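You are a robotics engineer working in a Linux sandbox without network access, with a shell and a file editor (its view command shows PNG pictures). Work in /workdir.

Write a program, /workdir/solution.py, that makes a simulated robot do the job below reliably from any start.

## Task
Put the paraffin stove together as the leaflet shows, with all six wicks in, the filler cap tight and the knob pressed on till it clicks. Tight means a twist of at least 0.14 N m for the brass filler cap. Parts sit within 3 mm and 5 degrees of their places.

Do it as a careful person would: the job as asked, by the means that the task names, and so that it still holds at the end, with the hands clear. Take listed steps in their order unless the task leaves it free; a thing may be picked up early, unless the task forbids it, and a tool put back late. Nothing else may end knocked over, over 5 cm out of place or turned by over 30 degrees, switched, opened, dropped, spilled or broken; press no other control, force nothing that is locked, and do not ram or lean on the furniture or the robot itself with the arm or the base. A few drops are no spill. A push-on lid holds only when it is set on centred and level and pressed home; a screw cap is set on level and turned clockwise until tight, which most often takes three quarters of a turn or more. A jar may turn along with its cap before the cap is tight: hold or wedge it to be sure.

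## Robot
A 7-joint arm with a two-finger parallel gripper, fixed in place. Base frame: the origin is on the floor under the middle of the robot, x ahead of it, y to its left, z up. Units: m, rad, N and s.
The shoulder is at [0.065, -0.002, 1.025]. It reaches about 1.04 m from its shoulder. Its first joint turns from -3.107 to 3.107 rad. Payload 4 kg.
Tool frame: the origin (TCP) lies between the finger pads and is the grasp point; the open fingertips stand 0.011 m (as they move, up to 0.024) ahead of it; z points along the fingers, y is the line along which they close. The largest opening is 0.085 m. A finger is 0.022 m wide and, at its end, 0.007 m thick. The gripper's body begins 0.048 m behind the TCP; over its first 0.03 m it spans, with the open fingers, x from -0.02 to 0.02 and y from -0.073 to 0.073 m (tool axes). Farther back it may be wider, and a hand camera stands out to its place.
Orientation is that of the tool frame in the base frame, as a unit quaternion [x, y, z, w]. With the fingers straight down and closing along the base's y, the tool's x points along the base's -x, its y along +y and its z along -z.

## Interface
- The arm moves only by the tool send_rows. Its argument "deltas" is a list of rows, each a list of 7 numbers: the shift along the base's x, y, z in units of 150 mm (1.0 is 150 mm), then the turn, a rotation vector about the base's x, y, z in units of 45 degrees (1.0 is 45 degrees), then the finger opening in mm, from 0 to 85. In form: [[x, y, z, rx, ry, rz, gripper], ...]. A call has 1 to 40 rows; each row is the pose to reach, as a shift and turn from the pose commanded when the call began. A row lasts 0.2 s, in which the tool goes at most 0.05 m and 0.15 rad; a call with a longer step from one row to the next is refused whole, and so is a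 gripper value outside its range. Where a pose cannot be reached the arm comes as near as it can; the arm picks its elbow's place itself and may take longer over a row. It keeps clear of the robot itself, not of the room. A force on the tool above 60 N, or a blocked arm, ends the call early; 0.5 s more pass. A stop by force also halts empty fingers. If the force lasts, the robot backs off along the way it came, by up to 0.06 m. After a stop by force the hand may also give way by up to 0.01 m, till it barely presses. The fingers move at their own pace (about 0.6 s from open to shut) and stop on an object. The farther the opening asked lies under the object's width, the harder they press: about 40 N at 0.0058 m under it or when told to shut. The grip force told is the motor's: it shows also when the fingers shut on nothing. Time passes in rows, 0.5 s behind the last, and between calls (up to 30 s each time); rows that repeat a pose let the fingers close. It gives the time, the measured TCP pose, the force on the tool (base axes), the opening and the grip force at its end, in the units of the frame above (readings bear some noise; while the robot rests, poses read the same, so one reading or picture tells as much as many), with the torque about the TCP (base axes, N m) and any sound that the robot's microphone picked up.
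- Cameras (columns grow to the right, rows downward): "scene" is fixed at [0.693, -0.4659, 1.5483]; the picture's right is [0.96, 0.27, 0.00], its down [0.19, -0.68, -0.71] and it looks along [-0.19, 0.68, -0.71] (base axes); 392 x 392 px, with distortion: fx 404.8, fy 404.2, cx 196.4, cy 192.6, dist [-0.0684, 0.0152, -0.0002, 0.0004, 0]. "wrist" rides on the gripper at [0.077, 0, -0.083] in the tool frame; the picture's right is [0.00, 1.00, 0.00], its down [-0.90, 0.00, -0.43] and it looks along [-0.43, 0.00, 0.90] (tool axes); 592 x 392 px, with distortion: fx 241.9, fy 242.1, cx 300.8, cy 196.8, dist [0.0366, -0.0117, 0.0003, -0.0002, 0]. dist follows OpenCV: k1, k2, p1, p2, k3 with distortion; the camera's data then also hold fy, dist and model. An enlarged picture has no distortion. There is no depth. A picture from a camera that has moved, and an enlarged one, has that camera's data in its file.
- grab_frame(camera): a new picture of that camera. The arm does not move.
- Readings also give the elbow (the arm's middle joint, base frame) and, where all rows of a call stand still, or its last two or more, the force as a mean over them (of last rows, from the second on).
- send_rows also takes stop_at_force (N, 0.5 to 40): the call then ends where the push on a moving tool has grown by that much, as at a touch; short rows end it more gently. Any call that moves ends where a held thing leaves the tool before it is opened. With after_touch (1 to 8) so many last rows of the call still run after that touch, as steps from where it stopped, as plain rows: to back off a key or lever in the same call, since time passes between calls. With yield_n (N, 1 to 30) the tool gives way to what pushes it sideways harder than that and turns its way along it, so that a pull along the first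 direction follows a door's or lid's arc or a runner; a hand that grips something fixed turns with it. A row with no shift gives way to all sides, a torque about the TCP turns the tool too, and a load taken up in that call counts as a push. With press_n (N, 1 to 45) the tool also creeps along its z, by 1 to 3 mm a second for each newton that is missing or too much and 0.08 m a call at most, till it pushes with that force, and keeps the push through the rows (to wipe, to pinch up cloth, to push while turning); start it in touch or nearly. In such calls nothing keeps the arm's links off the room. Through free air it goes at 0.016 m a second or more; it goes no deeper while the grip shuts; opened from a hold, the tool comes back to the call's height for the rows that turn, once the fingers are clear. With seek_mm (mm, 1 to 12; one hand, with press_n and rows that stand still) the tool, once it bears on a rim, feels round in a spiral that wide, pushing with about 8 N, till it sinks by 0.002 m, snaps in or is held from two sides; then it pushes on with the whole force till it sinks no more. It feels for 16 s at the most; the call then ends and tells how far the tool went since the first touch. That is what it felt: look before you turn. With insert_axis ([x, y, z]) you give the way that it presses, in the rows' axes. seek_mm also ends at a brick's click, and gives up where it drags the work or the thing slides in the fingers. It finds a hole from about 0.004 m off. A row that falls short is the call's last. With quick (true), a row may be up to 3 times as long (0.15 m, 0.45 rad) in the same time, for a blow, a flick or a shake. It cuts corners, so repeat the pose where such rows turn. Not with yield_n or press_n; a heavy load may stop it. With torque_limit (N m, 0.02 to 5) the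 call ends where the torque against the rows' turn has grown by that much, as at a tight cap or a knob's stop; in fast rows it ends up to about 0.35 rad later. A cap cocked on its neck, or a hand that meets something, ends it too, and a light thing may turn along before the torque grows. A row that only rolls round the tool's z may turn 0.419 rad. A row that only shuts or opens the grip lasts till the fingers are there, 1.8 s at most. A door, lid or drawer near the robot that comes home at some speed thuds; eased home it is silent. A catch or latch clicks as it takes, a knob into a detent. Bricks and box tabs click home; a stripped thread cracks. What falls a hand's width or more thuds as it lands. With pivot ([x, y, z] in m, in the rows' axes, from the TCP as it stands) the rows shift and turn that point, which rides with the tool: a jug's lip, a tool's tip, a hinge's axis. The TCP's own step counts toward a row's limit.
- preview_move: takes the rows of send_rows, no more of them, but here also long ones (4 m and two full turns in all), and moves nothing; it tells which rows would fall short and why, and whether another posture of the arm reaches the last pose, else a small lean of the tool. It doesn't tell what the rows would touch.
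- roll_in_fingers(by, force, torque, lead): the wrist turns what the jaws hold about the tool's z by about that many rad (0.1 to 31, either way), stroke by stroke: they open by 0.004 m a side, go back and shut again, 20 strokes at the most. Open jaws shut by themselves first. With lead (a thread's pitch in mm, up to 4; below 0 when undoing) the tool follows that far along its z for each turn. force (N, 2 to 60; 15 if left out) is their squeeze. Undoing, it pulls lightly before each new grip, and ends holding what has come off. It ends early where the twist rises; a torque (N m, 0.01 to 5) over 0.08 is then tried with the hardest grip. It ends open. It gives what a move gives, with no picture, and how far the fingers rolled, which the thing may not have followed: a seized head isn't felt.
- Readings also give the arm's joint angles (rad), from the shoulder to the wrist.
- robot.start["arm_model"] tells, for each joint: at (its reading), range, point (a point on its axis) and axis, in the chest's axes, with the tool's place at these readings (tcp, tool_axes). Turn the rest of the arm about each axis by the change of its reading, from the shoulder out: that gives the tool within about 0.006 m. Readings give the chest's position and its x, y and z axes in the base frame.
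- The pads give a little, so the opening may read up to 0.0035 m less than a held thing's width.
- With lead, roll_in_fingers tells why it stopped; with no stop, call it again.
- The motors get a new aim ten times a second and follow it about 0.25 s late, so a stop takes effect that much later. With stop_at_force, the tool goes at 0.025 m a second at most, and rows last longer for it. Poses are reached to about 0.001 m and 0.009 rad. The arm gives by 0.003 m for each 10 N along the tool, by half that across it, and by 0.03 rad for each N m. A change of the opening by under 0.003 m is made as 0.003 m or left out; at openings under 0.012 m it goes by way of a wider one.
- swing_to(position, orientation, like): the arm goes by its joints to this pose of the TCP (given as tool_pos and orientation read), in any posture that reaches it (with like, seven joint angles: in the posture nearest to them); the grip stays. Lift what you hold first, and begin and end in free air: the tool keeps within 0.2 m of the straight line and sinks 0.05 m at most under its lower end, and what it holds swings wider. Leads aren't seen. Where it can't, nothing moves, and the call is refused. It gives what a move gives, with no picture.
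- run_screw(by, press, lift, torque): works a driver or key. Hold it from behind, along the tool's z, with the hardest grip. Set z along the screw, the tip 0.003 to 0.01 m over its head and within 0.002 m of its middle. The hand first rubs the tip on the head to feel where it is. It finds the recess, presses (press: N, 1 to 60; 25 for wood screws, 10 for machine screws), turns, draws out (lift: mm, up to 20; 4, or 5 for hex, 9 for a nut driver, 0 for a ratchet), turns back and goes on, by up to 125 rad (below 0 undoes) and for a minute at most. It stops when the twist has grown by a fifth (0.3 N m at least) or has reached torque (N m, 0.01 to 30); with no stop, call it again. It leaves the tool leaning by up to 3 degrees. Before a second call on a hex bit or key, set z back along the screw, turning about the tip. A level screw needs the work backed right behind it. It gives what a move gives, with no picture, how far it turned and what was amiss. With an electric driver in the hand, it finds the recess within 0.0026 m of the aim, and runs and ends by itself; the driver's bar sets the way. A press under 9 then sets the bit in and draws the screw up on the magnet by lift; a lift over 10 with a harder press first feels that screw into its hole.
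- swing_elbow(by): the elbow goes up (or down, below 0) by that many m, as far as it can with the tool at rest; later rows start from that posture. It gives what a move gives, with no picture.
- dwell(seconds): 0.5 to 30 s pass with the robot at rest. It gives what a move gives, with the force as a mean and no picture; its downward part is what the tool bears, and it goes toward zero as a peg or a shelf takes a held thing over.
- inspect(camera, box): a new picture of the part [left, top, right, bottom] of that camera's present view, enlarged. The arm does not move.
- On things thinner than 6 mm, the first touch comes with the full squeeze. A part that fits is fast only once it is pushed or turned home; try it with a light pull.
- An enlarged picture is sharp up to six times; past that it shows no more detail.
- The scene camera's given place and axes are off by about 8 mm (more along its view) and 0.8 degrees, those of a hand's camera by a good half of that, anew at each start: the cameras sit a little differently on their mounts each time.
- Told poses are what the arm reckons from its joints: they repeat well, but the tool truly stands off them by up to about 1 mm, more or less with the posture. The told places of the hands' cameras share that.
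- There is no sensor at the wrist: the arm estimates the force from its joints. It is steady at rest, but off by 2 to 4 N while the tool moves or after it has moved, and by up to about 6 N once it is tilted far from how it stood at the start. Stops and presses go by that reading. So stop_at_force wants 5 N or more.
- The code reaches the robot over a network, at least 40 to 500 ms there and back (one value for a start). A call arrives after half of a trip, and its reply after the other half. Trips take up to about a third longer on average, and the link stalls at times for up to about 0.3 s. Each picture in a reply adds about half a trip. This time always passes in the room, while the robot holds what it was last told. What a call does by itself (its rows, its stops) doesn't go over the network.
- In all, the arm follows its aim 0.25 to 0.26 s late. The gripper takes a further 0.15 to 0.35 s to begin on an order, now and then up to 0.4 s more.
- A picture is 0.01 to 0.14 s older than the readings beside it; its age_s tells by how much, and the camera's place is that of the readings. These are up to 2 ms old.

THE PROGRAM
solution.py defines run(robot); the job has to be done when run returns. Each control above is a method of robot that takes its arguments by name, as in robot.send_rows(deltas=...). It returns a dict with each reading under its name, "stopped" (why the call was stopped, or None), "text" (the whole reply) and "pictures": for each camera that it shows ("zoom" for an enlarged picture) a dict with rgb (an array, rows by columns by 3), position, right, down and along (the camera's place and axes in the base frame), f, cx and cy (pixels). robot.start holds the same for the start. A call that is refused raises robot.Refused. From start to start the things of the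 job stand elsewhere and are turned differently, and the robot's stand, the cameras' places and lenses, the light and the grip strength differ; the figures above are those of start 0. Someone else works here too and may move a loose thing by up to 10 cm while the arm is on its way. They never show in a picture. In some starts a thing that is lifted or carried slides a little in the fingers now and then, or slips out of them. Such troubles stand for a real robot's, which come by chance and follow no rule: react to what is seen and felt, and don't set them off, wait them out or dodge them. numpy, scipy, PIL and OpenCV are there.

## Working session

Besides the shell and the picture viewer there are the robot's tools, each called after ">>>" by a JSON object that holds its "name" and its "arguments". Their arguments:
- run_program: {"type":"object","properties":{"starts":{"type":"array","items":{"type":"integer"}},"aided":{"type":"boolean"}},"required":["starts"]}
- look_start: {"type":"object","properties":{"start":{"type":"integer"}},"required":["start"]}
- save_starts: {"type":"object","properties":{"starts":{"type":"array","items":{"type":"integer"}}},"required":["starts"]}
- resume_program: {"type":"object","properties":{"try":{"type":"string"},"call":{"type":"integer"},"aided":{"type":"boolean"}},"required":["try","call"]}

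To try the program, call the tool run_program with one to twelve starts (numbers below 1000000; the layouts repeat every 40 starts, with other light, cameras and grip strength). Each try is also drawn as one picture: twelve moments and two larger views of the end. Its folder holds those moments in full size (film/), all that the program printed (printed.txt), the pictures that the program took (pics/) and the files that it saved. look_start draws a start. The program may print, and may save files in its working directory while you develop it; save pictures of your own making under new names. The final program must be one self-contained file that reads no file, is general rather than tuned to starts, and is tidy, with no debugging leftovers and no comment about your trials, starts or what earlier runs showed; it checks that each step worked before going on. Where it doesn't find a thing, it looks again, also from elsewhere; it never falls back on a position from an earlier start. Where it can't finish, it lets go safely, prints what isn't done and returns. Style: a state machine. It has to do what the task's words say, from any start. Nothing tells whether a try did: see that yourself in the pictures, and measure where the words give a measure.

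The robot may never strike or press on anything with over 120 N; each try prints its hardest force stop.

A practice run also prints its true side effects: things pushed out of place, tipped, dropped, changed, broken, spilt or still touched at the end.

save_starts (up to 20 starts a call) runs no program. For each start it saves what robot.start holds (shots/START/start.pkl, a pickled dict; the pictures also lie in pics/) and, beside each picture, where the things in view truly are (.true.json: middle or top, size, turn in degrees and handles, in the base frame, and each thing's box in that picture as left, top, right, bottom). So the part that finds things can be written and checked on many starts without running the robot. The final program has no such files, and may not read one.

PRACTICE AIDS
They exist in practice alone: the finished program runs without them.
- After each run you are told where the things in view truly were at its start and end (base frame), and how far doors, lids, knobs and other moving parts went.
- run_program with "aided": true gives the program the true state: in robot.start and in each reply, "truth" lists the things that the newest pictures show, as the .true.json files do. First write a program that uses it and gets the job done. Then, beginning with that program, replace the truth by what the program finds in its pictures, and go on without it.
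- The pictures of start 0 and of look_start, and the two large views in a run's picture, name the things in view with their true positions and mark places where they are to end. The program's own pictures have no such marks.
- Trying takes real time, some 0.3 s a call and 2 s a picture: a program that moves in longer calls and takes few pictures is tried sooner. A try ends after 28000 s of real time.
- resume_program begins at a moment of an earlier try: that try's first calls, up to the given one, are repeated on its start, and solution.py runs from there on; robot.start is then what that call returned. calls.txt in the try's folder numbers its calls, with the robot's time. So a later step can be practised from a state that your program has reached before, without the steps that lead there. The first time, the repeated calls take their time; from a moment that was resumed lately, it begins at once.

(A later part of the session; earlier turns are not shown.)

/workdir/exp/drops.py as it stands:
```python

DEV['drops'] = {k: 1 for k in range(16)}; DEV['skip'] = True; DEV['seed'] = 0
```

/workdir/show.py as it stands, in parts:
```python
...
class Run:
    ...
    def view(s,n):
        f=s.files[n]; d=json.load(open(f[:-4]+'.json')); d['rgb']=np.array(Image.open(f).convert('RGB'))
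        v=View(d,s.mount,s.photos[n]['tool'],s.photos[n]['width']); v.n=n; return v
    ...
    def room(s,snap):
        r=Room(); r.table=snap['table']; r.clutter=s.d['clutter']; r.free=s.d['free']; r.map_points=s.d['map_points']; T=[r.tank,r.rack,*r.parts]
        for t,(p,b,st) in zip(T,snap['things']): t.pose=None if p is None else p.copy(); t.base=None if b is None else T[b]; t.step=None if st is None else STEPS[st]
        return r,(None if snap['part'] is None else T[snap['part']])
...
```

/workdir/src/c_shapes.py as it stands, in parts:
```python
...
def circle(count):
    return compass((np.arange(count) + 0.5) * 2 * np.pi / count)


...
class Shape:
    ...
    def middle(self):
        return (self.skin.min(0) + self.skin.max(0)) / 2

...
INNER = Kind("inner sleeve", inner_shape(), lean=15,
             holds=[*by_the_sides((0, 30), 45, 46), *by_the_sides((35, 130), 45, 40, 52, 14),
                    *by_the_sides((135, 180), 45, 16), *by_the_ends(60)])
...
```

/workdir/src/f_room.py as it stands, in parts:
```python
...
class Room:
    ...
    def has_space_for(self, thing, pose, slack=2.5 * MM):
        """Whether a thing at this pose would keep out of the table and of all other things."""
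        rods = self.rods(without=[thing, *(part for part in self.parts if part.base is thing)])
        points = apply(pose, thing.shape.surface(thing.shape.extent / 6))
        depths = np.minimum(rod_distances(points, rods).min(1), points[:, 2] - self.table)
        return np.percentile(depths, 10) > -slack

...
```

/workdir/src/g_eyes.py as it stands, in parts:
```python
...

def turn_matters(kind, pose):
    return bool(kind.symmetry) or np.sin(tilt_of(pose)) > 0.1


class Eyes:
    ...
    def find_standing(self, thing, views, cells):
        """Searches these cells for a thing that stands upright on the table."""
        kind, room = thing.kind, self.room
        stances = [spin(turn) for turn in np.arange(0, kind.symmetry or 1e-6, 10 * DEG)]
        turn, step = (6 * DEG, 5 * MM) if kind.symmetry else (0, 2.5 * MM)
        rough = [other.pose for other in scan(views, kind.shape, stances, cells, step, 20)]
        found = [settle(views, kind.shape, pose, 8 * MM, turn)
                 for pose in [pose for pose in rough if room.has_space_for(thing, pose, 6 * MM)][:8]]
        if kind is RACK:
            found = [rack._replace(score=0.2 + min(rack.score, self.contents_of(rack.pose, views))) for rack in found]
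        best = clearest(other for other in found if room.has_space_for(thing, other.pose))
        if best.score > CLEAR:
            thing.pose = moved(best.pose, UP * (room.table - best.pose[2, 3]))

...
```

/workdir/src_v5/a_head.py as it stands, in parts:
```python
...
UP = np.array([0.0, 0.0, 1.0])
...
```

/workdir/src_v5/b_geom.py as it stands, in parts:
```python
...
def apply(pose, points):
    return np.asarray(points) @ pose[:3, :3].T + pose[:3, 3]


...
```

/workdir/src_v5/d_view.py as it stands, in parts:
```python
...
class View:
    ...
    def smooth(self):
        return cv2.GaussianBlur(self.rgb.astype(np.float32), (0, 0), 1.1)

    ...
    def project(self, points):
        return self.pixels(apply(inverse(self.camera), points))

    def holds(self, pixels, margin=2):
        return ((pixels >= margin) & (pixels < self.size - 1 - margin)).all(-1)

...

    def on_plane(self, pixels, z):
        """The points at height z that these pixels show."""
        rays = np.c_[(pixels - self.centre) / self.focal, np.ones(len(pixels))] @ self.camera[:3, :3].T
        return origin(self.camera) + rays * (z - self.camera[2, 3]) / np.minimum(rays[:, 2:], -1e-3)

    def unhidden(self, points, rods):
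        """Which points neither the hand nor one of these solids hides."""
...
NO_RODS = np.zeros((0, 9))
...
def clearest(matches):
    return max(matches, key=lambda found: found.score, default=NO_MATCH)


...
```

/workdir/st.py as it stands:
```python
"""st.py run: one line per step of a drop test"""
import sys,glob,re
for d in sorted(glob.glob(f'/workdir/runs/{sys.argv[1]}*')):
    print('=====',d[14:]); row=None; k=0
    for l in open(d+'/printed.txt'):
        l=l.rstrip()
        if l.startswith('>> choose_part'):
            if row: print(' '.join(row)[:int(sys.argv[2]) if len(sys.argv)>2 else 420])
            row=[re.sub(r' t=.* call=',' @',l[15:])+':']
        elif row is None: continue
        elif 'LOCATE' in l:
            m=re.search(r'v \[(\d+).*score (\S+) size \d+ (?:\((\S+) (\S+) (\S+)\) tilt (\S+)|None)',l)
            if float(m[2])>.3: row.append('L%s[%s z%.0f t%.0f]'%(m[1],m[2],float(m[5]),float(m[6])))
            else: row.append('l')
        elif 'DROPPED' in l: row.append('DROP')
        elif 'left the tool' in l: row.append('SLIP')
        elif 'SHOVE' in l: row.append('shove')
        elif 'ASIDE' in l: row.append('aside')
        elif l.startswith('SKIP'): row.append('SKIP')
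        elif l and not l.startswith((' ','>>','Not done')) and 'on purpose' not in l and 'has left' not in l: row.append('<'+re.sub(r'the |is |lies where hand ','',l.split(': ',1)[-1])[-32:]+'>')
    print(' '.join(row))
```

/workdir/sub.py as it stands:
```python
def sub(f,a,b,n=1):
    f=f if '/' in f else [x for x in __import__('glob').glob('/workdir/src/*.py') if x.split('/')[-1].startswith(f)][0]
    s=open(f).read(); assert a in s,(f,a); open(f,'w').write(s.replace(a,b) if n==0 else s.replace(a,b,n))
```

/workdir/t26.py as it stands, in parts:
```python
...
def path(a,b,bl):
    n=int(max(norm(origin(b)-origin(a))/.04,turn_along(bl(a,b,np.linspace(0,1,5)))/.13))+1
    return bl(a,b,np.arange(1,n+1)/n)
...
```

```bash
cd /workdir && cat > tmp/p2.py <<'EOF'
import sys; sys.path.insert(0,'/workdir')
from sub import sub
sub('d_', '''    def on_plane(self, pixels, z):''', '''    def brightness(self, points):
        """How bright those of these points show that are in view."""
        pixels = self.project(points[self.unhidden(points, NO_RODS)])
        columns, rows = pixels[self.holds(pixels)].astype(int).T
        return self.smooth[rows, columns].sum(1)

    def on_plane(self, pixels, z):''')
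sub('g_', '''def turn_matters(kind, pose):''', '''def gleams(views, shape, pose):
    """Whether the top of a standing thing is much brighter than the table round it."""
    rings = [apply(pose, circle(16) * shape.extent * share + UP * z) for share, z in ((0.3, 2 * shape.middle[2]), (1.2, 0))]
    top, table = (np.concatenate([view.brightness(ring) for view in views]) for ring in rings)
    return min(len(top), len(table)) > 0 and np.median(top) > 1.45 * np.median(table)


def turn_matters(kind, pose):''')
sub('g_', '''        best = clearest(other for other in found if room.has_space_for(thing, other.pose))
''', '''        if kind is INNER:   # the leaflet shows a dark sleeve; a bright one of the same size is not the stove's
            found = [other for other in found if not gleams(views, kind.shape, other.pose)]
        best = clearest(other for other in found if room.has_space_for(thing, other.pose))
''')
sub('g_','''    rings = [apply(pose, circle(16) * shape.extent * share + UP * z) for share, z in ((0.3, 2 * shape.middle[2]), (1.2, 0))]
    top, table = (np.concatenate([view.brightness(ring) for view in views]) for ring in rings)
''','''    rings = circle(16) * shape.extent * 0.3 + 2 * shape.middle, circle(16) * shape.extent * 1.2
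    top, table = (np.concatenate([view.brightness(apply(pose, ring)) for view in views]) for ring in rings)
''')
EOF
python tmp/p2.py && ./mk.sh exp/hooks.py exp/drops.py && (python t39.py 025_start12 & python t39.py 021_start7; wait); cat src/e_arm.py
```

```text
021 7 rack ?0.66#0/0.41 | top r 0.82#0/0.00 | chimn 0.73#0/0.17 | pan s 0.80#0/0.25 | outer 0.54#0/0.39 | inner 0.67#0/0.22 | fille 0.61#0/0.31 | knob ?0.78#0/0.18 82s
025 12 rack ?0.58#3/0.41 | top r 0.81#0/0.00 | chimn 0.75#0/0.17 | pan s 0.76#0/0.21 | outer 0.61#0/0.28 | inner 0.64#0/0.36 | fille 0.77#0/0.25 | knob ?0.69#0/0.22 86s


# ---------------------------------------------------------------- the arm

UPPER_ARM, FOREARM, WRIST_TO_TCP = 0.4208, 0.3143, 0.31
LONGEST_REACH = 0.72    # from the shoulder to the middle of the wrist
MOST_BEND = 2.0         # between the forearm and the fingers
EASY_JOINTS = np.array([0.0, 0.1, 0.0, 1.4, 0.0, 1.4, 0.0])
ROW_TURN = 0.13
GRIP_DEPTH = 8 * MM     # from the point that is gripped to the fingertips


class Trouble(Exception):
    """A step did not go as planned."""


class Slipped(Trouble):
    """The part has left the fingers."""


class FellShort(Trouble):
    """The arm cannot take a pose from its present posture."""


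def wrist_of(tool):
    """The middle of the wrist, from the shoulder."""
    return origin(tool) - WRIST_TO_TCP * axis(tool) - SHOULDER


def forearm_to(wrist):
    """The direction of the forearm with the elbow up."""
    stretch = norm(wrist)
    droop = np.arccos(np.clip((FOREARM ** 2 + stretch ** 2 - UPPER_ARM ** 2) / (2 * FOREARM * stretch), -1, 1))
    return apply(frame(rotvec=compass(bearing(wrist) + np.pi / 2) * droop), wrist / stretch)


def lean_of(tool):
    """The turn that takes the fingers from straight down to where they point."""
    return swing(-UP, axis(tool))


def twist_of(tool):
    """How far the hand is turned about its fingers, from having its camera on the side away from the robot."""
    return wrap(heading_of(frame(rotvec=-lean_of(tool)) @ tool) - azimuth_of(origin(tool)))


def strain(tool):
    """How awkward a tool pose is for the arm; infinite unless it is reached with the elbow up and the hand dipped."""
    wrist = wrist_of(tool)
    stretch = norm(wrist)
    if not 0.27 < stretch < LONGEST_REACH:
        return np.inf
    forearm, twist = forearm_to(wrist), twist_of(tool)
    bend, hinge = angle_between(forearm, axis(tool)), np.cross(forearm, axis(tool))
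    dip = hinge @ compass(bearing(wrist) + np.pi / 2)
    roll = abs(twist + wrap(np.arctan2(hinge @ tool[:3, 0], -hinge @ tool[:3, 1]) - twist))
    if bend > MOST_BEND or dip < 0.1 or max(roll, abs(twist)) > 2.8:
        return np.inf
    return (max(stretch - 0.68, 0) * 25 + max(bend - 1.7, 0) * 3 + max(0.4 - dip, 0) * 4
            + 0.15 * roll + max(roll - 2.1, 0) * 2)


def within_reach(tool, pivot=(0, 0, 0)):
    """Leans a tool pose toward the robot, about a point in the tool's frame, as far as the arm needs to reach it."""
    side = compass(azimuth_of(origin(tool)) - np.pi / 2)
    for angle in np.arange(0, 45, 2) * DEG:
        leaning = turned(tool, side * angle, apply(tool, pivot)) if angle else tool
        wrist, share = wrist_of(leaning), 0.97 if angle else 1
        if norm(wrist) < LONGEST_REACH * share and angle_between(forearm_to(wrist), axis(leaning)) < MOST_BEND * share:
            return leaning
    return tool


def drawn_back(tool, distance):
    return moved(tool, -axis(tool) * distance)


def hand_balls(width):
    """Balls (centre in the tool frame, radius) that fill the hand at this opening."""
    tip, half = fingertip(width) / MM, width / 2 / MM
    finger = [(x, half + 3.5, tip - back, 3.8) for x in (-7.5, 0, 7.5) for back in (3.5, 10, 17, 25, 33)]
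    finger += [(0, half + 7.5, tip - back, 6) for back in (13, 21, 29, 37)]
    finger += [(x, half + 7, tip - 50, 10) for x in (-9, 9)] + [(x, half / 2 + 11, -55, 10) for x in (-9, 9)]
    finger += [(0, half + 20, tip - 50, 10), (0, 38 + 0.6 * half, -50, 10), (0, 52 + 0.25 * half, -70, 12)]
    finger += [(0, 20, -75, 25), (70, 25, -168, 22)]
    body = [(0, 0, z, 47) for z in (-118, -160, -210, -260, -310)]
    body += [(84, 0, -94, 19), (57, 0, -105, 9), (-48, 0, -95, 24)]
    return np.vstack([finger, np.multiply(finger, (1, -1, 1, 1)), body]) * MM


def place_balls(pose, balls):
    return np.c_[apply(pose, balls[:, :3]), balls[:, 3]]


def blend(a, b, shares):
    """Poses between two tool poses. The hand turns the way that does not wind up its wrist."""
    azimuths = azimuth_of(origin(a)), azimuth_of(origin(b))
    start, end = (np.r_[origin(tool), apply(spin(-azimuth), lean_of(tool)), twist_of(tool), azimuth]
                  for tool, azimuth in zip((a, b), azimuths))
    change = end - start
    change[7] = wrap(change[7])
    if abs(wrap(change[6])) < 0.5:
        change[6] = wrap(change[6])
    return [frame(values[0:3], UP * values[7]) @ frame(rotvec=values[3:6]) @ hand_down((0, 0, 0), values[6])
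            for values in start + np.outer(shares, change)]


def turn_along(poses):
    return sum(norm(rotvec_of(inverse(a) @ b)) for a, b in zip(poses, poses[1:]))


class Arm:
    """The robot's controls and cameras, in poses of the base frame."""

    def __init__(self, robot):
        self.robot = robot
        self.sounds = []
        self.holding = False
        self._read(robot.start)
        self.opening = min(self.width, 0.085)
        self.mount = Mount()
        self.finder = View(robot.start["pictures"]["wrist"], self.mount)
        self.camera_in_tool = inverse(self.tool) @ self.finder.told

    def _read(self, reply):
        self.tool = self.aim = frame(reply["tool_pos"], Rotation.from_quat(reply["orientation"]).as_rotvec())
        self.force, self.width = np.array(reply["wrist_force"]), reply["gripper_width"]
        self.joints = np.array(reply["joint angles"])
        self.sounds.append(str(reply.get("heard") or ""))
        if self.holding and (self.width < 0.6 * MM or "left the tool" in (reply["stopped"] or "")):
            self.holding = False
            raise Slipped("the part has left the fingers")
        return reply

    def has_heard(self, word):
        return any(word in sound for sound in self.sounds)

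    def _send(self, poses, **options):
        """Sends one row for each pose. Gives the reason if the robot stopped, and the number of rows that it tried."""
        rows = [[*(origin(pose) - origin(self.aim)) / 0.15, *rotvec_of(pose @ inverse(self.aim)) / (np.pi / 4),
                 self.opening / MM] for pose in poses]
        reply = self._read(self.robot.send_rows(deltas=np.array(rows).tolist(), **options))
        short = re.search(r"out of reach\D*(\d+)", reply["text"])
        tried = int(short[1]) if short else len(poses)
        if short and not reply["stopped"]:
            self.aim = poses[tried - 1]
        return reply["stopped"], tried

    def follow(self, waypoints, step, leeway, **options):
        """Goes through these poses, falling short by leeway at most. Gives the reason if the robot stopped."""
        poses = []
        for a, b in zip([self.aim, *waypoints], waypoints):
            turn = turn_along(blend(a, b, np.linspace(0, 1, 5)))
            count = int(max(norm(origin(b) - origin(a)) / step, turn / ROW_TURN)) + 1
            poses += blend(a, b, np.arange(1, count + 1) / count)
        while poses:
            batch = poses[:38 if turn_along(poses[:38]) < 2.7 else 20]
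            stopped, tried = self._send(batch + batch[-1:] * (len(batch) == len(poses)), **options)
            if stopped:
                return stopped
            if norm(origin(self.aim) - origin(self.tool)) + 0.1 * turn_along([self.aim, self.tool]) > leeway:
                raise FellShort("the arm fell short")
            poses = poses[tried:]
        return None

    def move(self, *waypoints, step=0.045, leeway=0.025):
        stopped = self.follow(waypoints, step, leeway)
        if stopped:
            raise Trouble(stopped)

    def travel(self, way, step=0.045):
        """Goes a long way through free air, and lifts the elbow if it has swung aside."""
        self.move(*way, step=step)
        if abs(self.joints[2]) > 0.4:
            self._read(self.robot.swing_elbow(by=0.3))

    def feel(self, pose, limit=6):
        """Goes gently to a pose and stops at a touch. Tells whether there was one.

        The force is only an estimate, so a stop far from the pose counts once a firmer push has got no farther.
        """
        left = np.inf
        for extra in (0, 4, 4, 4):
            if not self.follow([pose], 4 * MM, 5 * MM, stop_at_force=limit + extra):
                return False
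            before, left = left, norm(origin(pose) - origin(self.tool))
            if left < 3 * MM or left > before - 1.5 * MM:
                break
        return True

    def rise(self, height):
        self.move(within_reach(moved(self.tool, UP * height)), step=0.01, leeway=np.inf)

    def nudge(self, shift):
        """Shifts the aim a little and waits, so that the force read is the one at rest."""
        self._send([moved(self.aim, shift)] * 2)

    def set_opening(self, opening):
        self.holding, self.opening = False, opening
        self._send([self.aim])

    def swing_to(self, pose, like=None):
        """Goes to a pose by the joints, ending near these angles, or else with the elbow up and the wrist unwound."""
        like = np.r_[azimuth_of(origin(pose)), EASY_JOINTS[1:6], twist_of(pose)] if like is None else like
        self._read(self.robot.swing_to(position=origin(pose).tolist(), like=like.tolist(),
                                       orientation=Rotation.from_matrix(pose[:3, :3]).as_quat().tolist()))

    def tool_at(self, joints):
        """The tool's pose at these joint angles."""
        model, pose = self.robot.start["arm_model"], frame(self.robot.start["chest position"])
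        for point, direction, change in zip(model["point"], model["axis"], joints - model["at"]):
            pose = pose @ turned(np.eye(4), unit(direction) * change, point)
        return pose @ frame(model["tcp"], Rotation.from_matrix(np.transpose(model["tool_axes"])).as_rotvec())

    def unwind(self):
        """Lifts the wrist high and then takes the easiest posture, in swings so short that their way is known."""
        easy = np.r_[azimuth_of(origin(self.tool)), EASY_JOINTS[1:]]
        for goal in (np.where([0, 1, 0, 1, 0, 0, 0], easy, self.joints), easy):
            count = int(abs(goal - self.joints).max() / 0.5) + 1
            for joints in np.linspace(self.joints, goal, count + 1)[1:]:
                self.swing_to(self.tool_at(joints), joints)

    def screw(self, turns, torque, lead):
        """Turns what lies between the fingers clockwise. Tells whether the twist rose to the torque."""
        reply = self._read(self.robot.roll_in_fingers(by=2 * np.pi * turns, force=20, torque=torque, lead=lead))
        self.opening = min(self.width, 0.085)
        return "torque" in (reply["stopped"] or "")

    def photo(self, points=None, margin=0.0):
        """A wrist picture, enlarged to these points and a margin round them."""
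        size = self.finder.size
        low, high = np.zeros(2), size
        if points is not None:
            local = apply(inverse(self.tool @ self.camera_in_tool @ self.mount.offset), points)
            pixels = np.clip(self.finder.pixels(local), 0, size)
            middle = (pixels.min(0) + pixels.max(0)) / 2
            half = np.ptp(pixels, axis=0) * 0.52 + margin * self.finder.focal / max(np.median(local[:, 2]), 0.05)
            half = size * np.clip((half / size).max(), 1 / 11, 1 / 2)
            middle = np.clip(middle, half, size - half)
            low, high = middle - half, middle + half
        reply = self.robot.inspect(camera="wrist", box=np.r_[low, high].round().astype(int).tolist())
        return View(reply["pictures"]["zoom"], self.mount, self.tool, self.width)

    def scene(self):
        return View(self.robot.grab_frame(camera="scene")["pictures"]["scene"], Mount())
```

```bash
cd /workdir && cat slips.py | head -30; python slips.py 16 2>&1 | cut -c1-220 | tail -40
```

```text
import sys,glob,re
for d in sorted(glob.glob('/workdir/runs/0*')):
    if int(d[14:17])<int(sys.argv[1]): continue
    try: L=[l.rstrip() for l in open(d+'/printed.txt')]
    except: continue
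    n=sum(l.startswith('>> take_hold') for l in L); out=[]
    for i,l in enumerate(L):
        if 'left the tool' in l and '!!' in l:
            st=[x for x in L[:i] if x.startswith('>>')][-1]; k=sum(x.startswith('>> take_hold') for x in L[:i])
            j=[a for a,x in enumerate(L[:i]) if x.startswith('>> take_hold')]
            t0=re.search(r't=(\d+)',[x for x in L[j[-1]+1:] if x.startswith('>>')][0])[1] if j else 0
            nx=[x for x in L[i:] if x.startswith('>>')]; t1=re.search(r't=(\d+)',nx[0])[1] if nx else 0
            loc=[x for x in L[i:] if 'LOCATE' in x]; m=re.search(r'score (\S+) size \d+ \((\S+) (\S+) (\S+)\) tilt (\S+)',loc[0]) if loc else None
            tcp=[float(x) for x in re.search(r'tcp \[(.*?)\]',l)[1].split()]
            out.append('   #%d %s dt=%d h=%.0f %s -> %s'%(k,re.sub(r' t=.*','',st[3:]),int(t1)-int(t0),tcp[2]-740,'thud' if 'thud' in l else '', 'd=%.0f z=%s tilt=%s s=%s'%(((float(m[2])-tcp[0])**2+(float(m[3])-tcp[1])**2)**.5,m[4],m[5],m[1]) if m else ''))
    if n: print(d[14:],n,'grips'); print('\n'.join(out)) if out else 0
018_start4 25 grips
018_start5 16 grips
   #2 take_hold wick dt=0 h=224 thud -> 
018_start9 23 grips
   #15 take_hold outer sleeve dt=0 h=152  -> 
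020_start0 17 grips
020_start1 17 grips
020_start2 22 grips
   #10 carry outer sleeve dt=3 h=191  -> d=38 z=0.2 tilt=0.0 s=0.60
   #11 carry outer sleeve dt=3 h=191  -> d=3 z=0.1 tilt=0.0 s=0.62
   #18 carry top ring dt=3 h=101  -> d=100 z=-0.1 tilt=0.0 s=0.82
   #19 carry top ring dt=4 h=146  -> d=100 z=-0.2 tilt=0.0 s=0.81
020_start3 20 grips
021_start0 17 grips
   #15 carry top ring dt=3 h=89  -> d=100 z=-0.0 tilt=0.0 s=0.83
021_start1 16 grips
021_start3 16 grips
021_start4 16 grips
021_start5 17 grips
   #15 carry top ring dt=4 h=132  -> d=99 z=0.1 tilt=0.0 s=0.86
021_start6 16 grips
021_start7 17 grips
   #16 carry pan support dt=7 h=251 thud -> d=78 z=0.1 tilt=0.0 s=0.83
021_start8 2 grips
   #1 carry knob dt=9 h=146 thud -> d=123 z=18.0 tilt=180.0 s=0.79
024_start10 45 grips
024_start12 48 grips
024_start14 55 grips
   #22 carry chimney dt=6 h=246  -> d=88 z=-0.1 tilt=0.0 s=0.65
   #31 carry leg dt=2 h=72  -> d=158 z=8.9 tilt=90.0 s=0.60
   #33 carry leg dt=3 h=125 thud -> d=44 z=9.0 tilt=90.0 s=0.66
024_start15 41 grips
   #21 carry leg dt=10 h=342 thud -> d=44 z=9.0 tilt=90.0 s=0.58
025_start10 16 grips
025_start11 17 grips
025_start12 16 grips
025_start13 16 grips
025_start14 13 grips
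   #12 carry leg dt=6 h=341  -> d=52 z=8.9 tilt=90.0 s=0.55
025_start9 16 grips
```

>>> {"name": "run_program", "arguments": {"starts": [16,17,18,19], "aided": true}}

```text
start 16: the program ran to its end; ended at 5565 s after 2223 calls; force stops 0; side effects: ps chimney was dropped, not set down; ps leg2 was dropped, not set down; ps leg0 was dropped, not set down; ps leg1 was dropped, not set down; ps outer was dropped, not set down; picture: runs/026_start16/film.png
truly, at the start (base frame, m): stove tank middle [0.492, 0.343, 0.79], turned -45.0 degrees; cotton wick middle [0.168, 0.484, 0.772], turned -46.0 degrees; cotton wick middle [0.197, 0.454, 0.772], turned -46.0 degrees; cotton wick middle [0.227, 0.424, 0.772], turned -46.0 degrees; cotton wick middle [0.256, 0.394, 0.772], turned -46.0 degrees; cotton wick middle [0.286, 0.364, 0.772], turned -46.0 degrees; cotton wick middle [0.199, 0.515, 0.772], turned -46.0 degrees; stove leg middle [0.258, 0.455, 0.818], turned -46.0 degrees; stove leg middle [0.288, 0.425, 0.818], turned -46.0 degrees; stove leg middle [0.317, 0.395, 0.818], turned -46.0 degrees; inner burner sleeve middle [0.686, 0.355, 0.77], turned -141.0 degrees; outer burner sleeve middle [0.543, 0.142, 0.775], turned -51.0 degrees; green chimney middle [0.417, 0.552, 0.787], turned -48.0 degrees; black top ring middle [0.742, 0.163, 0.748], turned -45.0 degrees; pan support middle [0.331, 0.728, 0.755], turned -21.0 degrees; brass filler cap middle [0.667, 0.032, 0.748], turned -135.0 degrees
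truly, at the end (base frame, m): stove tank middle [0.494, 0.347, 0.79], turned -49.0 degrees; cotton wick middle [0.461, 0.341, 0.822], turned 55.0 degrees; cotton wick middle [0.526, 0.353, 0.822], turned -64.0 degrees; stove leg middle [0.51, 0.266, 0.868], turned 116.0 degrees; stove leg middle [0.417, 0.374, 0.868], turned -177.0 degrees; stove leg middle [0.003, 0.219, 0.052], turned -67.0 degrees; inner burner sleeve middle [0.494, 0.348, 0.855], turned -162.0 degrees; outer burner sleeve middle [0.495, 0.347, 0.86], turned -18.0 degrees; green chimney middle [0.495, 0.347, 0.872], turned -81.0 degrees; black top ring middle [0.742, 0.163, 0.748], turned -45.0 degrees; pan support middle [0.371, 0.553, 0.755], turned 0.0 degrees; brass filler cap middle [0.431, 0.292, 0.837], turned 60.0 degrees; red wick knob middle [0.574, 0.32, 0.837], turned 15.0 degrees; leaflet middle [0.695, 0.54, 0.873], turned -45.0 degrees; wick block middle [0.242, 0.439, 0.752], turned -46.0 degrees

start 17: the program ran to its end; ended at 6959 s after 2517 calls; force stops 0; side effects: ps leg2 was dropped, not set down; ps chimney was dropped, not set down; ps leg0 was dropped, not set down; ps outer was dropped, not set down; picture: runs/026_start17/film.png
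truly, at the start (base frame, m): stove tank middle [0.548, 0.322, 0.79], turned -45.0 degrees; cotton wick middle [0.234, 0.442, 0.772], turned -45.0 degrees; cotton wick middle [0.263, 0.413, 0.772], turned -45.0 degrees; cotton wick middle [0.293, 0.383, 0.772], turned -45.0 degrees; cotton wick middle [0.323, 0.354, 0.772], turned -45.0 degrees; cotton wick middle [0.353, 0.324, 0.772], turned -45.0 degrees; cotton wick middle [0.264, 0.474, 0.772], turned -45.0 degrees; stove leg middle [0.324, 0.415, 0.818], turned -45.0 degrees; stove leg middle [0.354, 0.385, 0.818], turned -45.0 degrees; stove leg middle [0.384, 0.356, 0.818], turned -45.0 degrees; inner burner sleeve middle [0.635, 0.021, 0.77], turned -44.0 degrees; outer burner sleeve middle [0.584, 0.125, 0.775], turned -45.0 degrees; green chimney middle [0.425, 0.487, 0.787], turned -52.0 degrees; black top ring middle [0.778, 0.127, 0.748], turned -45.0 degrees; pan support middle [0.236, 0.637, 0.755], turned 39.0 degrees; brass filler cap middle [0.715, -0.044, 0.748], turned -51.0 degrees
truly, at the end (base frame, m): stove tank middle [0.548, 0.321, 0.79], turned -45.0 degrees; cotton wick middle [0.516, 0.313, 0.822], turned 180.0 degrees; cotton wick middle [0.579, 0.33, 0.822], turned -64.0 degrees; stove leg middle [0.569, 0.242, 0.868], turned 112.0 degrees; stove leg middle [0.35, 0.378, 0.818], turned -59.0 degrees; stove leg middle [0.605, 0.379, 0.868], turned 120.0 degrees; inner burner sleeve middle [0.547, 0.322, 0.855], turned 11.0 degrees; outer burner sleeve middle [0.548, 0.322, 0.86], turned -14.0 degrees; green chimney middle [0.548, 0.321, 0.872], turned -91.0 degrees; black top ring middle [0.778, 0.127, 0.748], turned -45.0 degrees; pan support middle [0.236, 0.637, 0.755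], turned 39.0 degrees; brass filler cap middle [0.198, 0.513, 0.748], turned -112.0 degrees; red wick knob middle [0.629, 0.3, 0.837], turned -111.0 degrees; leaflet middle [0.722, 0.519, 0.873], turned -49.0 degrees; wick block middle [0.306, 0.399, 0.752], turned -45.0 degrees

start 18: the program ran to its end; ended at 11854 s after 4257 calls; force stops 0; side effects: ps outer on the floor; picture: runs/026_start18/film.png
truly, at the start (base frame, m): stove tank middle [0.565, 0.344, 0.79], turned -47.0 degrees; cotton wick middle [0.223, 0.457, 0.772], turned -45.0 degrees; cotton wick middle [0.252, 0.428, 0.772], turned -45.0 degrees; cotton wick middle [0.282, 0.398, 0.772], turned -45.0 degrees; cotton wick middle [0.312, 0.368, 0.772], turned -45.0 degrees; cotton wick middle [0.342, 0.339, 0.772], turned -45.0 degrees; cotton wick middle [0.254, 0.489, 0.772], turned -45.0 degrees; stove leg middle [0.313, 0.429, 0.818], turned -45.0 degrees; stove leg middle [0.343, 0.4, 0.818], turned -45.0 degrees; stove leg middle [0.373, 0.37, 0.818], turned -45.0 degrees; inner burner sleeve middle [0.755, -0.073, 0.77], turned -52.0 degrees; outer burner sleeve middle [0.576, 0.113, 0.775], turned -42.0 degrees; green chimney middle [0.412, 0.501, 0.787], turned 129.0 degrees; black top ring middle [0.773, 0.144, 0.748], turned -47.0 degrees; pan support middle [0.296, 0.662, 0.755], turned -12.0 degrees; brass filler cap middle [0.66, 0.023, 0.748], turned -173.0 degrees
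truly, at the end (base frame, m): stove tank middle [0.565, 0.343, 0.79], turned -49.0 degrees; cotton wick middle [0.532, 0.336, 0.822], turned -109.0 degrees; cotton wick middle [0.576, 0.374, 0.822], turned 69.0 degrees; cotton wick middle [0.598, 0.349, 0.822], turned -67.0 degrees; cotton wick middle [0.554, 0.312, 0.822], turned -164.0 degrees; stove leg middle [0.58, 0.262, 0.868], turned 71.0 degrees; stove leg middle [0.488, 0.37, 0.868], turned -154.0 degrees; stove leg middle [0.627, 0.396, 0.868], turned 11.0 degrees; inner burner sleeve middle [0.565, 0.342, 0.855], turned 2.0 degrees; green chimney middle [0.565, 0.341, 0.872], turned 78.0 degrees; black top ring middle [0.565, 0.342, 0.938], turned -49.0 degrees; pan support middle [0.566, 0.342, 0.941], turned -50.0 degrees; brass filler cap middle [0.501, 0.288, 0.837], turned -21.0 degrees; leaflet middle [0.762, 0.512, 0.873], turned -51.0 degrees; wick block middle [0.297, 0.413, 0.752], turned -45.0 degrees

start 19: the program ran to its end; ended at 3676 s after 1576 calls; force stops 0; side effects: none; picture: runs/026_start19/film.png
truly, at the start (base frame, m): stove tank middle [0.477, 0.393, 0.79], turned -45.0 degrees; cotton wick middle [0.128, 0.571, 0.772], turned -45.0 degrees; cotton wick middle [0.157, 0.541, 0.772], turned -45.0 degrees; cotton wick middle [0.187, 0.511, 0.772], turned -45.0 degrees; cotton wick middle [0.217, 0.481, 0.772], turned -45.0 degrees; cotton wick middle [0.246, 0.451, 0.772], turned -45.0 degrees; cotton wick middle [0.159, 0.602, 0.772], turned -45.0 degrees; stove leg middle [0.218, 0.542, 0.818], turned -45.0 degrees; stove leg middle [0.248, 0.512, 0.818], turned -45.0 degrees; stove leg middle [0.277, 0.482, 0.818], turned -45.0 degrees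; inner burner sleeve middle [0.571, 0.122, 0.77], turned -50.0 degrees; outer burner sleeve middle [0.513, 0.195, 0.775], turned -45.0 degrees; green chimney middle [0.361, 0.55, 0.787], turned 147.0 degrees; black top ring middle [0.729, 0.178, 0.748], turned -43.0 degrees; pan support middle [0.258, 0.73, 0.755], turned -169.0 degrees; brass filler cap middle [0.647, 0.026, 0.748], turned 39.0 degrees
truly, at the end (base frame, m): stove tank middle [0.481, 0.388, 0.79], turned -49.0 degrees; cotton wick middle [0.448, 0.381, 0.822], turned -66.0 degrees; cotton wick middle [0.459, 0.413, 0.822], turned -87.0 degrees; cotton wick middle [0.502, 0.364, 0.822], turned -119.0 degrees; cotton wick middle [0.492, 0.42, 0.822], turned -78.0 degrees; cotton wick middle [0.513, 0.394, 0.822], turned -34.0 degrees; cotton wick middle [0.47, 0.357, 0.822], turned -72.0 degrees; stove leg middle [0.497, 0.308, 0.868], turned -86.0 degrees; stove leg middle [0.403, 0.414, 0.868], turned -167.0 degrees; stove leg middle [0.543, 0.442, 0.868], turned 177.0 degrees; inner burner sleeve middle [0.481, 0.388, 0.855], turned -93.0 degrees; outer burner sleeve middle [0.481, 0.388, 0.86], turned -70.0 degrees; green chimney middle [0.48, 0.389, 0.872], turned -144.0 degrees; black top ring middle [0.48, 0.387, 0.938], turned 71.0 degrees; pan support middle [0.48, 0.389, 0.941], turned 137.0 degrees; brass filler cap middle [0.418, 0.333, 0.837], turned 54.0 degrees
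```

```bash
cd /workdir && python st.py 026 230
```

```text
===== 026_start16
knob @36: DROP L25[0.79 z-0 t0]
filler cap @98: DROP L44[0.67 z17 t180] aside L54[0.85 z17 t180] aside aside
wick @293: DROP L126[0.67 z92 t0]
wick @346: DROP L145[0.78 z22 t0]
wick @399: DROP l L167[0.53 z-0 t0]
wick @458: DROP L186[0.58 z-0 t0]
wick @513: DROP L206[0.56 z5 t90] shove L213[0.57 z5 t90] aside
wick @611: DROP L236[0.72 z97 t90]
inner sleeve @670: DROP L259[0.78 z0 t0]
outer sleeve @724: DROP L278[0.75 z-0 t0]
chimney @778: <chimney not where it was> L296[0.78 z-0 t0] DROP L305[0.73 z-0 t0]
leg @856: <leg not where it was> l l l l l l l l l l l L367[0.34 z73 t15] L373[0.41 z6 t89] L376[0.39 z6 t89] L379[0.43 z14 t92] L385[0.39 z6 t89] L388[0.36 z6 t89] L391[0.36 z6 t89] l l l L409[0.45 z28 t87] L412[0.49 z25 t95] L41
leg @2098: DROP L765[0.67 z55 t0]
leg @2168: DROP L796[0.72 z6 t89]
 @2222: <The stove complete.>
===== 026_start17
knob @35: DROP l l l l l l l l l l l l l l L86[0.81 z14 t90] aside aside
filler cap @282: DROP L109[0.73 z16 t90] aside aside aside aside SKIP aside
wick @491: DROP L184[0.57 z-0 t0]
wick @541: DROP L204[0.74 z5 t90] aside <ck met something on its way down> aside <ck met something on its way down> aside
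wick @631: DROP L229[0.53 z0 t0]
wick @686: DROP L248[0.54 z0 t0]
wick @738: DROP L268[0.78 z5 t90] aside <ck met something on its way down> aside <ck met something on its way down> aside
wick @823: DROP L293[0.47 z-0 t0] l l l l l l l l L329[0.32 z5 t90] l L335[0.33 z12 t81] l l L347[0.35 z77 t2] l l l l l l L380[0.32 z24 t104] L383[0.39 z11 t90] L386[0.37 z28 t85] l l L398[0.34 z7 t90] l L407[0.36 z4 t86] l L416[
inner sleeve @1268: DROP L452[0.86 z0 t0]
outer sleeve @1322: DROP L471[0.76 z-0 t0]
chimney @1377: DROP L491[0.74 z-0 t0]
leg @1432: <leg not where it was> L510[0.62 z5 t6] DROP L520[0.72 z6 t89] aside
leg @1534: DROP L542[0.44 z0 t87] L545[0.46 z7 t89] l L554[0.46 z6 t92] L557[0.31 z19 t28] l L566[0.43 z9 t92] l L572[0.34 z3 t81] l l l L590[0.47 z6 t89] L593[0.45 z2 t88] L596[0.48 z5 t91] L602[0.40 z32 t94] L605[0.36 z-3 t77] L
leg @2415: DROP L855[0.66 z5 t89] shove L862[0.68 z5 t88] aside aside
 @2516: <The stove complete.>
===== 026_start18
knob @37: DROP L26[0.39 z20 t109] l l l l l l l l L62[0.71 z13 t84] aside
filler cap @228: DROP L89[0.75 z16 t90] shove L96[0.75 z16 t90] shove L103[0.60 z17 t97] aside <filler cap not seen on its seat> L127[0.77 z117 t180] aside
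wick @425: DROP L155[0.69 z105 t0]
wick @478: DROP L175[0.64 z60 t90] aside
wick @553: DROP l l l L213[0.50 z-0 t0] l l l l l l l l l l l l l l l l l l l l L297[0.32 z20 t77] l l l l l l L327[0.32 z5 t90]
wick @947: DROP L347[0.48 z-0 t0] l l l l l l l l l l l l l l l l l l l l L434[0.31 z24 t89] l l l l L458[0.33 z10 t87] l l
wick @1317: DROP L484[0.50 z55 t0]
wick @1371: DROP L504[0.48 z0 t0] l l l l l l l l l l l L552[0.32 z10 t82] l l l l l l l L588[0.32 z16 t76] l l l l l l l L621[0.33 z15 t91]
inner sleeve @1736: DROP l l l l l l l l l l L683[0.36 z101 t124] L686[0.33 z30 t13] L689[0.35 z69 t175] L695[0.71 z24 t90] aside aside
outer sleeve @1951: DROP L719[0.36 z44 t90] L722[0.33 z92 t0] l l L734[0.32 z85 t0] l L743[0.33 z85 t0] l l L755[0.34 z44 t90] L758[0.32 z44 t90] l l l l l l l l l l L803[0.33 z44 t90] L806[0.41 z27 t66] L809[0.53 z48 t80] shove l
chimney @3852: DROP L1400[0.84 z89 t22]
leg @3910: DROP L1422[0.67 z6 t89] aside
leg @3998: DROP L1453[0.71 z6 t89] aside
leg @4074: DROP L1476[0.71 z6 t89] aside aside
top ring @4150: DROP L1499[0.84 z-0 t0]
pan support @4201: DROP L1518[0.86 z0 t0]
 @4256: <The stove complete.>
===== 026_start19
knob @33: DROP L26[0.75 z14 t90] aside aside aside SKIP aside
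filler cap @231: DROP L104[0.77 z-0 t3]
wick @293: DROP L126[0.48 z56 t0] l l l l l l l l l l l l l l l l l l l l
wick @592: DROP L238[0.51 z0 t0]
wick @644: DROP L258[0.72 z5 t90] aside
wick @712: DROP L281[0.50 z0 t0]
wick @766: DROP L301[0.50 z0 t0]
wick @818: DROP L321[0.52 z0 t0]
inner sleeve @874: DROP L340[0.76 z20 t87]
outer sleeve @929: DROP L359[0.77 z0 t0]
chimney @984: DROP l L388[0.76 z16 t16]
leg @1061: DROP L407[0.68 z6 t89] aside <leg not where it was> L418[0.72 z6 t89] aside aside
leg @1258: DROP L495[0.65 z56 t0]
leg @1313: DROP L514[0.38 z6 t89] L517[0.42 z9 t89] L520[0.33 z22 t87] L526[0.39 z19 t89] l l L538[0.74 z6 t89] aside
top ring @1452: DROP L565[0.69 z96 t67]
pan support @1520: DROP L586[0.81 z-0 t0]
 @1575: <The stove complete.>
```

```bash
cd /workdir && cat an.py | head -30; P=runs/026_start19/printed.txt; sed -n '3,/SKIPPING/p' $P | grep -v "measure_loose\|measure_stove" | cut -c1-210 | head -120
```

```text
"""an.py run [from-regex]: prints the anomalies of runs"""
import sys,glob,re
for d in sorted(glob.glob(f'/workdir/runs/{sys.argv[1]}*')):
    L=[l.rstrip() for l in open(d+'/printed.txt') if l.strip()]
    print('=====',d[14:])
    if len(sys.argv)>2:
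        k=[i for i,l in enumerate(L) if re.search(sys.argv[2],l)]
        n=int(sys.argv[3]) if len(sys.argv)>3 else 999
        if k: print('\n'.join(l[:210] for l in L[k[0]:k[0]+n]))
        continue
    state=''
    for l in L:
        if l.startswith('>>'):
            state=l[3:]
            if re.match('search|set_down|give_up|finish|unwind',state): print(l)
        elif not l.startswith(' ') or 'LOCATE' in l or 'DROPPED' in l or 'ASIDE' in l: print('  ',l.strip()[:170],'' if l.startswith(' ') else '['+state+']')
        elif '!!' in l and not re.search('knob|cap',state): print('  ',re.sub(r'; the commanded pose is now the measured one|\| None| q \[.*?\]| \[\]','',l.strip())[:190],'['+state.split(' t=')[0]+']')
>> choose_part knob t=82 cpu=110 call=33
>> approach knob t=82 cpu=110 call=33
      grip cost 0.35 (10, 0, 0, 0) rel -12 pitch 10 roll 0 crowd 0.0 open 14 (646.0 299.1 0.0) tilt 0.0 dir 0 yaw 0.0
>> take_hold knob t=92 cpu=111 call=37
>> carry knob t=98 cpu=111 call=40
      setting cost 0.10 seat rel -7 pitch 10 roll -0 (559.3 371.6 89.4) tilt 0.0 dir -61 yaw 15.2
      measure_held v [21] 0.69/20 0.69/21 0.75/25  change [ 0.2 -0.  -0. ] 0.2deg w 27.7 
   !!  | thud | F [ 1.4  0.3 -1.3] w 42.2 tcp [578.2 351.3 885.8] q [ 0.5  0.8 -0.1  1.3  0.2  0.9 -0.3] []
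   DROPPED on purpose at [578.5 351.2 885.5]
carry: dropped on purpose
>> recover knob t=105 cpu=112 call=44
>> search knob t=111 cpu=112 call=47
      locate v [23, 24, 25] candidates 1 cpu 121
      confirm v [26, 27, 28] LOCATE knob score 0.75 size 141 (606.4 348.4 14.0) tilt 90.0 dir -86 yaw 3.6 
>> approach knob t=156 cpu=124 call=65
      grip cost 2.63 (50, 0, 0, 0) rel -118 pitch -40 roll 0 crowd 0.3 open 14 (606.4 348.4 14.0) tilt 90.0 dir -86 yaw 3.6
>> take_hold knob t=169 cpu=126 call=69
>> carry knob t=174 cpu=126 call=72
      setting cost 0.88 seat rel 84 pitch 50 roll -0 (559.2 371.3 89.4) tilt 0.0 dir -69 yaw -59.8
      measure_held v [31] 0.60/18 0.65/19 0.68/21  change [ 0.  -0.   0.1] 0.8deg w 27.4 
>> line_up knob t=193 cpu=128 call=77
      measure_held v [32] 0.52/15 0.58/16 0.72/20  change [0.1 0.3 0. ] 0.2deg w 27.4 
      measure_held v [35] 0.48/14 0.56/15 0.73/18  change [0.1 0.3 0. ] 0.3deg w 27.4 
>> lower knob t=196 cpu=130 call=84
   !! stopped in row 4: TOUCH | None | F [ 1.6  0.7 -0.9] w 27.4 tcp [566.4 360.2 862.5] q [ 0.2  1.1 -0.1  1.  -0.7  1.4  2.1] []
   !! stopped in row 4: TOUCH | None | F [ 1.7  0.3 -1.2] w 27.4 tcp [566.2 360.5 862.6] q [ 0.2  1.1 -0.1  1.  -0.7  1.4  2.1] []
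>> line_up knob t=201 cpu=130 call=87
      measure_held v [38] 0.53/15 0.55/15 0.77/20  change [-0.   0.4  0. ] 0.3deg w 27.4 
>> lower knob t=201 cpu=130 call=90
   !! stopped in row 4: TOUCH | None | F [ 1.9  0.2 -0.7] w 27.4 tcp [566.  359.7 862.4] q [ 0.2  1.1 -0.1  1.  -0.7  1.4  2.1] []
   !! stopped in row 3: TOUCH | None | F [ 1.7  0.1 -1.6] w 27.4 tcp [565.7 359.9 862.4] q [ 0.2  1.1 -0.1  1.  -0.7  1.4  2.1] []
>> line_up knob t=206 cpu=130 call=93
      measure_held v [41] 0.60/17 0.56/15 0.75/19  change [0.1 0.4 0. ] 0.3deg w 27.4 
>> lower knob t=206 cpu=131 call=96
   !! stopped in row 3: TOUCH | None | F [ 1.3 -0.5 -0.4] w 27.4 tcp [565.8 359.8 862.4] q [ 0.2  1.1 -0.2  1.  -0.7  1.4  2.1] []
   !! stopped in row 4: TOUCH | None | F [ 1.4  0.3 -0.4] w 27.4 tcp [566.  359.6 862.3] q [ 0.2  1.1 -0.2  1.  -0.7  1.4  2.1] []
>> carry knob t=210 cpu=131 call=99
      setting cost 7.52 ASIDE rel 93 pitch 50 roll 0 (608.0 293.0 1.1) tilt 0.0 dir 103 yaw -60.0
      measure_held v [44] 0.54/15 0.59/16 0.72/20  change [0.1 0.3 0. ] 0.2deg w 27.4 
>> set_down knob t=215 cpu=132 call=102
   !! stopped in row 31: TOUCH | None | F [ 1.9  0.7 -0.9] w 27.4 tcp [615.4 281.2 764. ] q [ 0.1  1.3 -0.1  0.8 -0.7  1.5  2.2] []
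>> approach knob t=227 cpu=132 call=106
      grip cost 0.26 (10, 0, 0, 0) rel -14 pitch 10 roll -0 crowd 0.0 open 14 (608.0 292.9 1.1) tilt 0.1 dir -133 yaw -60.0
>> take_hold knob t=236 cpu=133 call=111
>> carry knob t=241 cpu=133 call=114
      setting cost 0.14 seat rel -22 pitch 10 roll 0 (559.2 371.9 89.4) tilt 0.0 dir 166 yaw -59.7
      measure_held v [47] 0.56/16 0.58/18 0.62/20  change [ 0.1 -0.1 -0. ] 0.6deg w 28.1 
>> line_up knob t=247 cpu=133 call=117
      measure_held v [48] 0.60/19 0.55/15 0.71/22  change [ 0.  -0.2  0. ] 0.4deg w 28.1 
      measure_held v [51] 0.52/15 0.57/18 0.72/23  change [-0.1 -0.1  0. ] 0.3deg w 28.1 
>> lower knob t=250 cpu=134 call=124
   !! stopped in row 4: TOUCH | None | F [ 0.  -0.5 -1. ] w 28.1 tcp [558.2 370.6 867.2] q [ 0.8  0.8  0.3  1.3 -0.2  0.9 -0.3] []
   !! stopped in row 4: TOUCH | None | F [-0.1 -0.3 -0.6] w 28.1 tcp [558.1 370.7 867.2] q [ 0.8  0.8  0.3  1.3 -0.2  0.9 -0.3] []
>> line_up knob t=255 cpu=134 call=127
      measure_held v [54] 0.59/18 0.64/19 0.73/23  change [-0.1 -0.3  0. ] 0.2deg w 28.1 
>> lower knob t=255 cpu=135 call=130
   !! stopped in row 4: TOUCH | None | F [ 0.  -1.3 -0.5] w 28.1 tcp [558.1 370.3 867. ] q [ 0.8  0.8  0.3  1.3 -0.2  0.9 -0.3] []
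   !! stopped in row 4: TOUCH | None | F [ 0.5 -1.1 -0.8] w 28.1 tcp [558.2 370.4 867. ] q [ 0.8  0.8  0.3  1.3 -0.2  0.9 -0.3] []
>> line_up knob t=260 cpu=135 call=133
      measure_held v [57] 0.63/18 0.68/22 0.72/22  change [-0.1 -0.3  0. ] 0.3deg w 28.1 
>> lower knob t=260 cpu=136 call=136
   !! stopped in row 4: TOUCH | None | F [ 0.3  0.3 -1.6] w 28.1 tcp [557.5 370.5 867.1] q [ 0.8  0.8  0.3  1.3 -0.2  0.9 -0.3] []
   !! stopped in row 4: TOUCH | None | F [ 0.9 -0.2 -1.4] w 28.1 tcp [557.7 370.5 867.1] q [ 0.8  0.8  0.3  1.3 -0.2  0.9 -0.3] []
>> carry knob t=264 cpu=136 call=139
      setting cost 8.06 ASIDE rel 1 pitch 10 roll 0 (608.0 293.0 0.0) tilt 0.0 dir 49 yaw -45.0
      measure_held v [60] 0.69/20 0.69/21 0.70/22  change [-0.1 -0.2  0. ] 0.3deg w 28.1 
>> set_down knob t=269 cpu=137 call=142
   !! stopped in row 32: TOUCH | None | F [0.6 0.1 0.3] w 28.1 tcp [606.8 293.1 768.2] q [ 0.6  0.9  0.1  1.4 -0.2  0.7  0.1] []
>> approach knob t=281 cpu=137 call=146
      grip cost 0.37 (10, 0, 0, 0) rel -14 pitch 10 roll 0 crowd 0.0 open 14 (608.0 293.1 -0.0) tilt 0.1 dir 55 yaw -45.0
>> take_hold knob t=285 cpu=137 call=150
>> carry knob t=291 cpu=137 call=153
      setting cost 0.12 seat rel 8 pitch 10 roll -0 (559.8 370.9 89.4) tilt 0.0 dir 96 yaw -14.7
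      measure_held v [63] 0.57/14 0.54/13 0.65/17  change [-0.3 -0.3  0. ] 0.3deg w 25.8 
>> line_up knob t=297 cpu=138 call=156
      measure_held v [64] 0.58/14 0.56/14 0.70/18  change [ 0.  -0.3  0. ] 0.4deg w 25.8 
      measure_held v [67] 0.50/11 0.49/12 0.66/18  change [-0.1 -0.1  0. ] 0.1deg w 25.8 
>> lower knob t=300 cpu=139 call=163
   !! stopped in row 4: TOUCH | None | F [ 0.4 -0.6 -1. ] w 25.8 tcp [557.4 369.9 868.7] q [ 0.7  0.8  0.1  1.3 -0.1  0.9  0.2] []
   !! stopped in row 3: TOUCH | None | F [ 1.1 -0.7 -1. ] w 25.8 tcp [557.6 369.7 868.7] q [ 0.7  0.8  0.1  1.3 -0.1  0.9  0.2] []
>> line_up knob t=304 cpu=139 call=166
      measure_held v [70] 0.54/13 0.48/11 0.71/19  change [-0.2 -0.3  0. ] 0.2deg w 25.8 
>> lower knob t=304 cpu=140 call=169
   !! stopped in row 5: TOUCH | None | F [ 0.6 -1.4  0.4] w 25.8 tcp [558.  369.1 868.8] q [ 0.7  0.8  0.1  1.3 -0.1  0.9  0.2] []
   !! stopped in row 3: TOUCH | None | F [ 0.1 -1.4 -0.9] w 25.8 tcp [557.9 369.3 868.8] q [ 0.6  0.8  0.1  1.3 -0.1  0.9  0.2] []
>> line_up knob t=309 cpu=140 call=172
      measure_held v [73] 0.55/12 0.61/15 0.64/17  change [-0.3 -0.5  0. ] 3.5deg w 25.8 
      measure_held v [76] 0.55/13 0.60/15 0.69/18  change [-0.1 -0.4  0. ] 0.3deg w 25.8 
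>> lower knob t=311 cpu=141 call=179
   !! stopped in row 4: TOUCH | None | F [ 1.   0.  -0.6] w 25.8 tcp [558.4 369.8 868.7] q [ 0.7  0.8  0.1  1.3 -0.1  0.9  0.2] []
   !! stopped in row 4: TOUCH | None | F [ 0.4 -1.1 -0.2] w 25.8 tcp [558.1 369.7 868.7] q [ 0.6  0.8  0.1  1.3 -0.1  0.9  0.2] []
>> carry knob t=316 cpu=141 call=182
      setting cost 11.04 ASIDE rel 1 pitch 10 roll -0 (608.0 293.0 0.0) tilt 0.0 dir -131 yaw -30.0
      measure_held v [79] 0.54/13 0.50/12 0.69/17  change [-0.1 -0.4  0. ] 0.4deg w 25.8 
>> set_down knob t=321 cpu=142 call=185
>> approach knob t=332 cpu=142 call=188
      grip cost 0.36 (10, 0, 0, 0) rel -14 pitch 10 roll 0 crowd 0.0 open 14 (608.1 293.0 -0.0) tilt 0.1 dir 28 yaw -30.0
>> take_hold knob t=336 cpu=143 call=192
>> carry knob t=341 cpu=143 call=195
      setting cost 0.09 seat rel -7 pitch 10 roll -0 (559.6 371.0 89.4) tilt 0.0 dir -120 yaw -14.8
      measure_held v [82] 0.70/22 0.72/23 0.71/22  change [-0.2 -0.4  0. ] 0.6deg w 27.7 
>> line_up knob t=347 cpu=143 call=198
      measure_held v [83] 0.64/19 0.64/19 0.72/22  change [-0.1 -0.2  0. ] 0.2deg w 27.7 
      measure_held v [86] 0.60/18 0.64/20 0.73/23  change [-0.  -0.3  0. ] 0.2deg w 27.7 
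>> lower knob t=350 cpu=144 call=205
   !! stopped in row 5: TOUCH | None | F [ 0.3 -0.4 -0.4] w 27.7 tcp [557.2 369.5 867.6] q [ 0.7  0.8  0.1  1.3 -0.1  0.9 -0. ] []
   !! stopped in row 3: TOUCH | None | F [ 1.1  0.1 -0.6] w 27.7 tcp [558.3 370.2 867.5] q [ 0.7  0.8  0.1  1.3 -0.1  0.9 -0. ] []
>> line_up knob t=355 cpu=144 call=208
      measure_held v [89] 0.50/14 0.53/15 0.74/23 SLID change [-1.5 -2.2 -0.8] 4.9deg w 27.7 
      measure_held v [92] 0.72/22 0.61/19 0.68/22  change [-0. -0.  0.] 0.1deg w 27.7 
>> lower knob t=357 cpu=145 call=215
   !! stopped in row 4: TOUCH | None | F [ 0.9 -0.5  0.6] w 27.7 tcp [556.  369.5 867.4] q [ 0.7  0.7  0.1  1.4 -0.1  0.7 -0. ] []
   !! stopped in row 3: TOUCH | None | F [ 0.8 -0.5  0.7] w 27.7 tcp [556.1 369.4 867.4] q [ 0.7  0.7  0.1  1.4 -0.1  0.7 -0. ] []
>> line_up knob t=362 cpu=145 call=218
      measure_held v [95] 0.73/22 0.72/22 0.70/22  change [ 0.1 -0.  -0. ] 0.2deg w 27.7 
>> lower knob t=362 cpu=146 call=221
   !! stopped in row 5: TOUCH | None | F [0.8 0.6 0.9] w 27.7 tcp [556.5 369.7 867.4] q [ 0.7  0.7  0.1  1.4 -0.1  0.7 -0. ] []
   !! stopped in row 3: TOUCH | None | F [0.5 0.2 0.6] w 27.7 tcp [556.3 370.2 867.4] q [ 0.7  0.7  0.1  1.4 -0.1  0.7 -0. ] []
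SKIPPING knob
```

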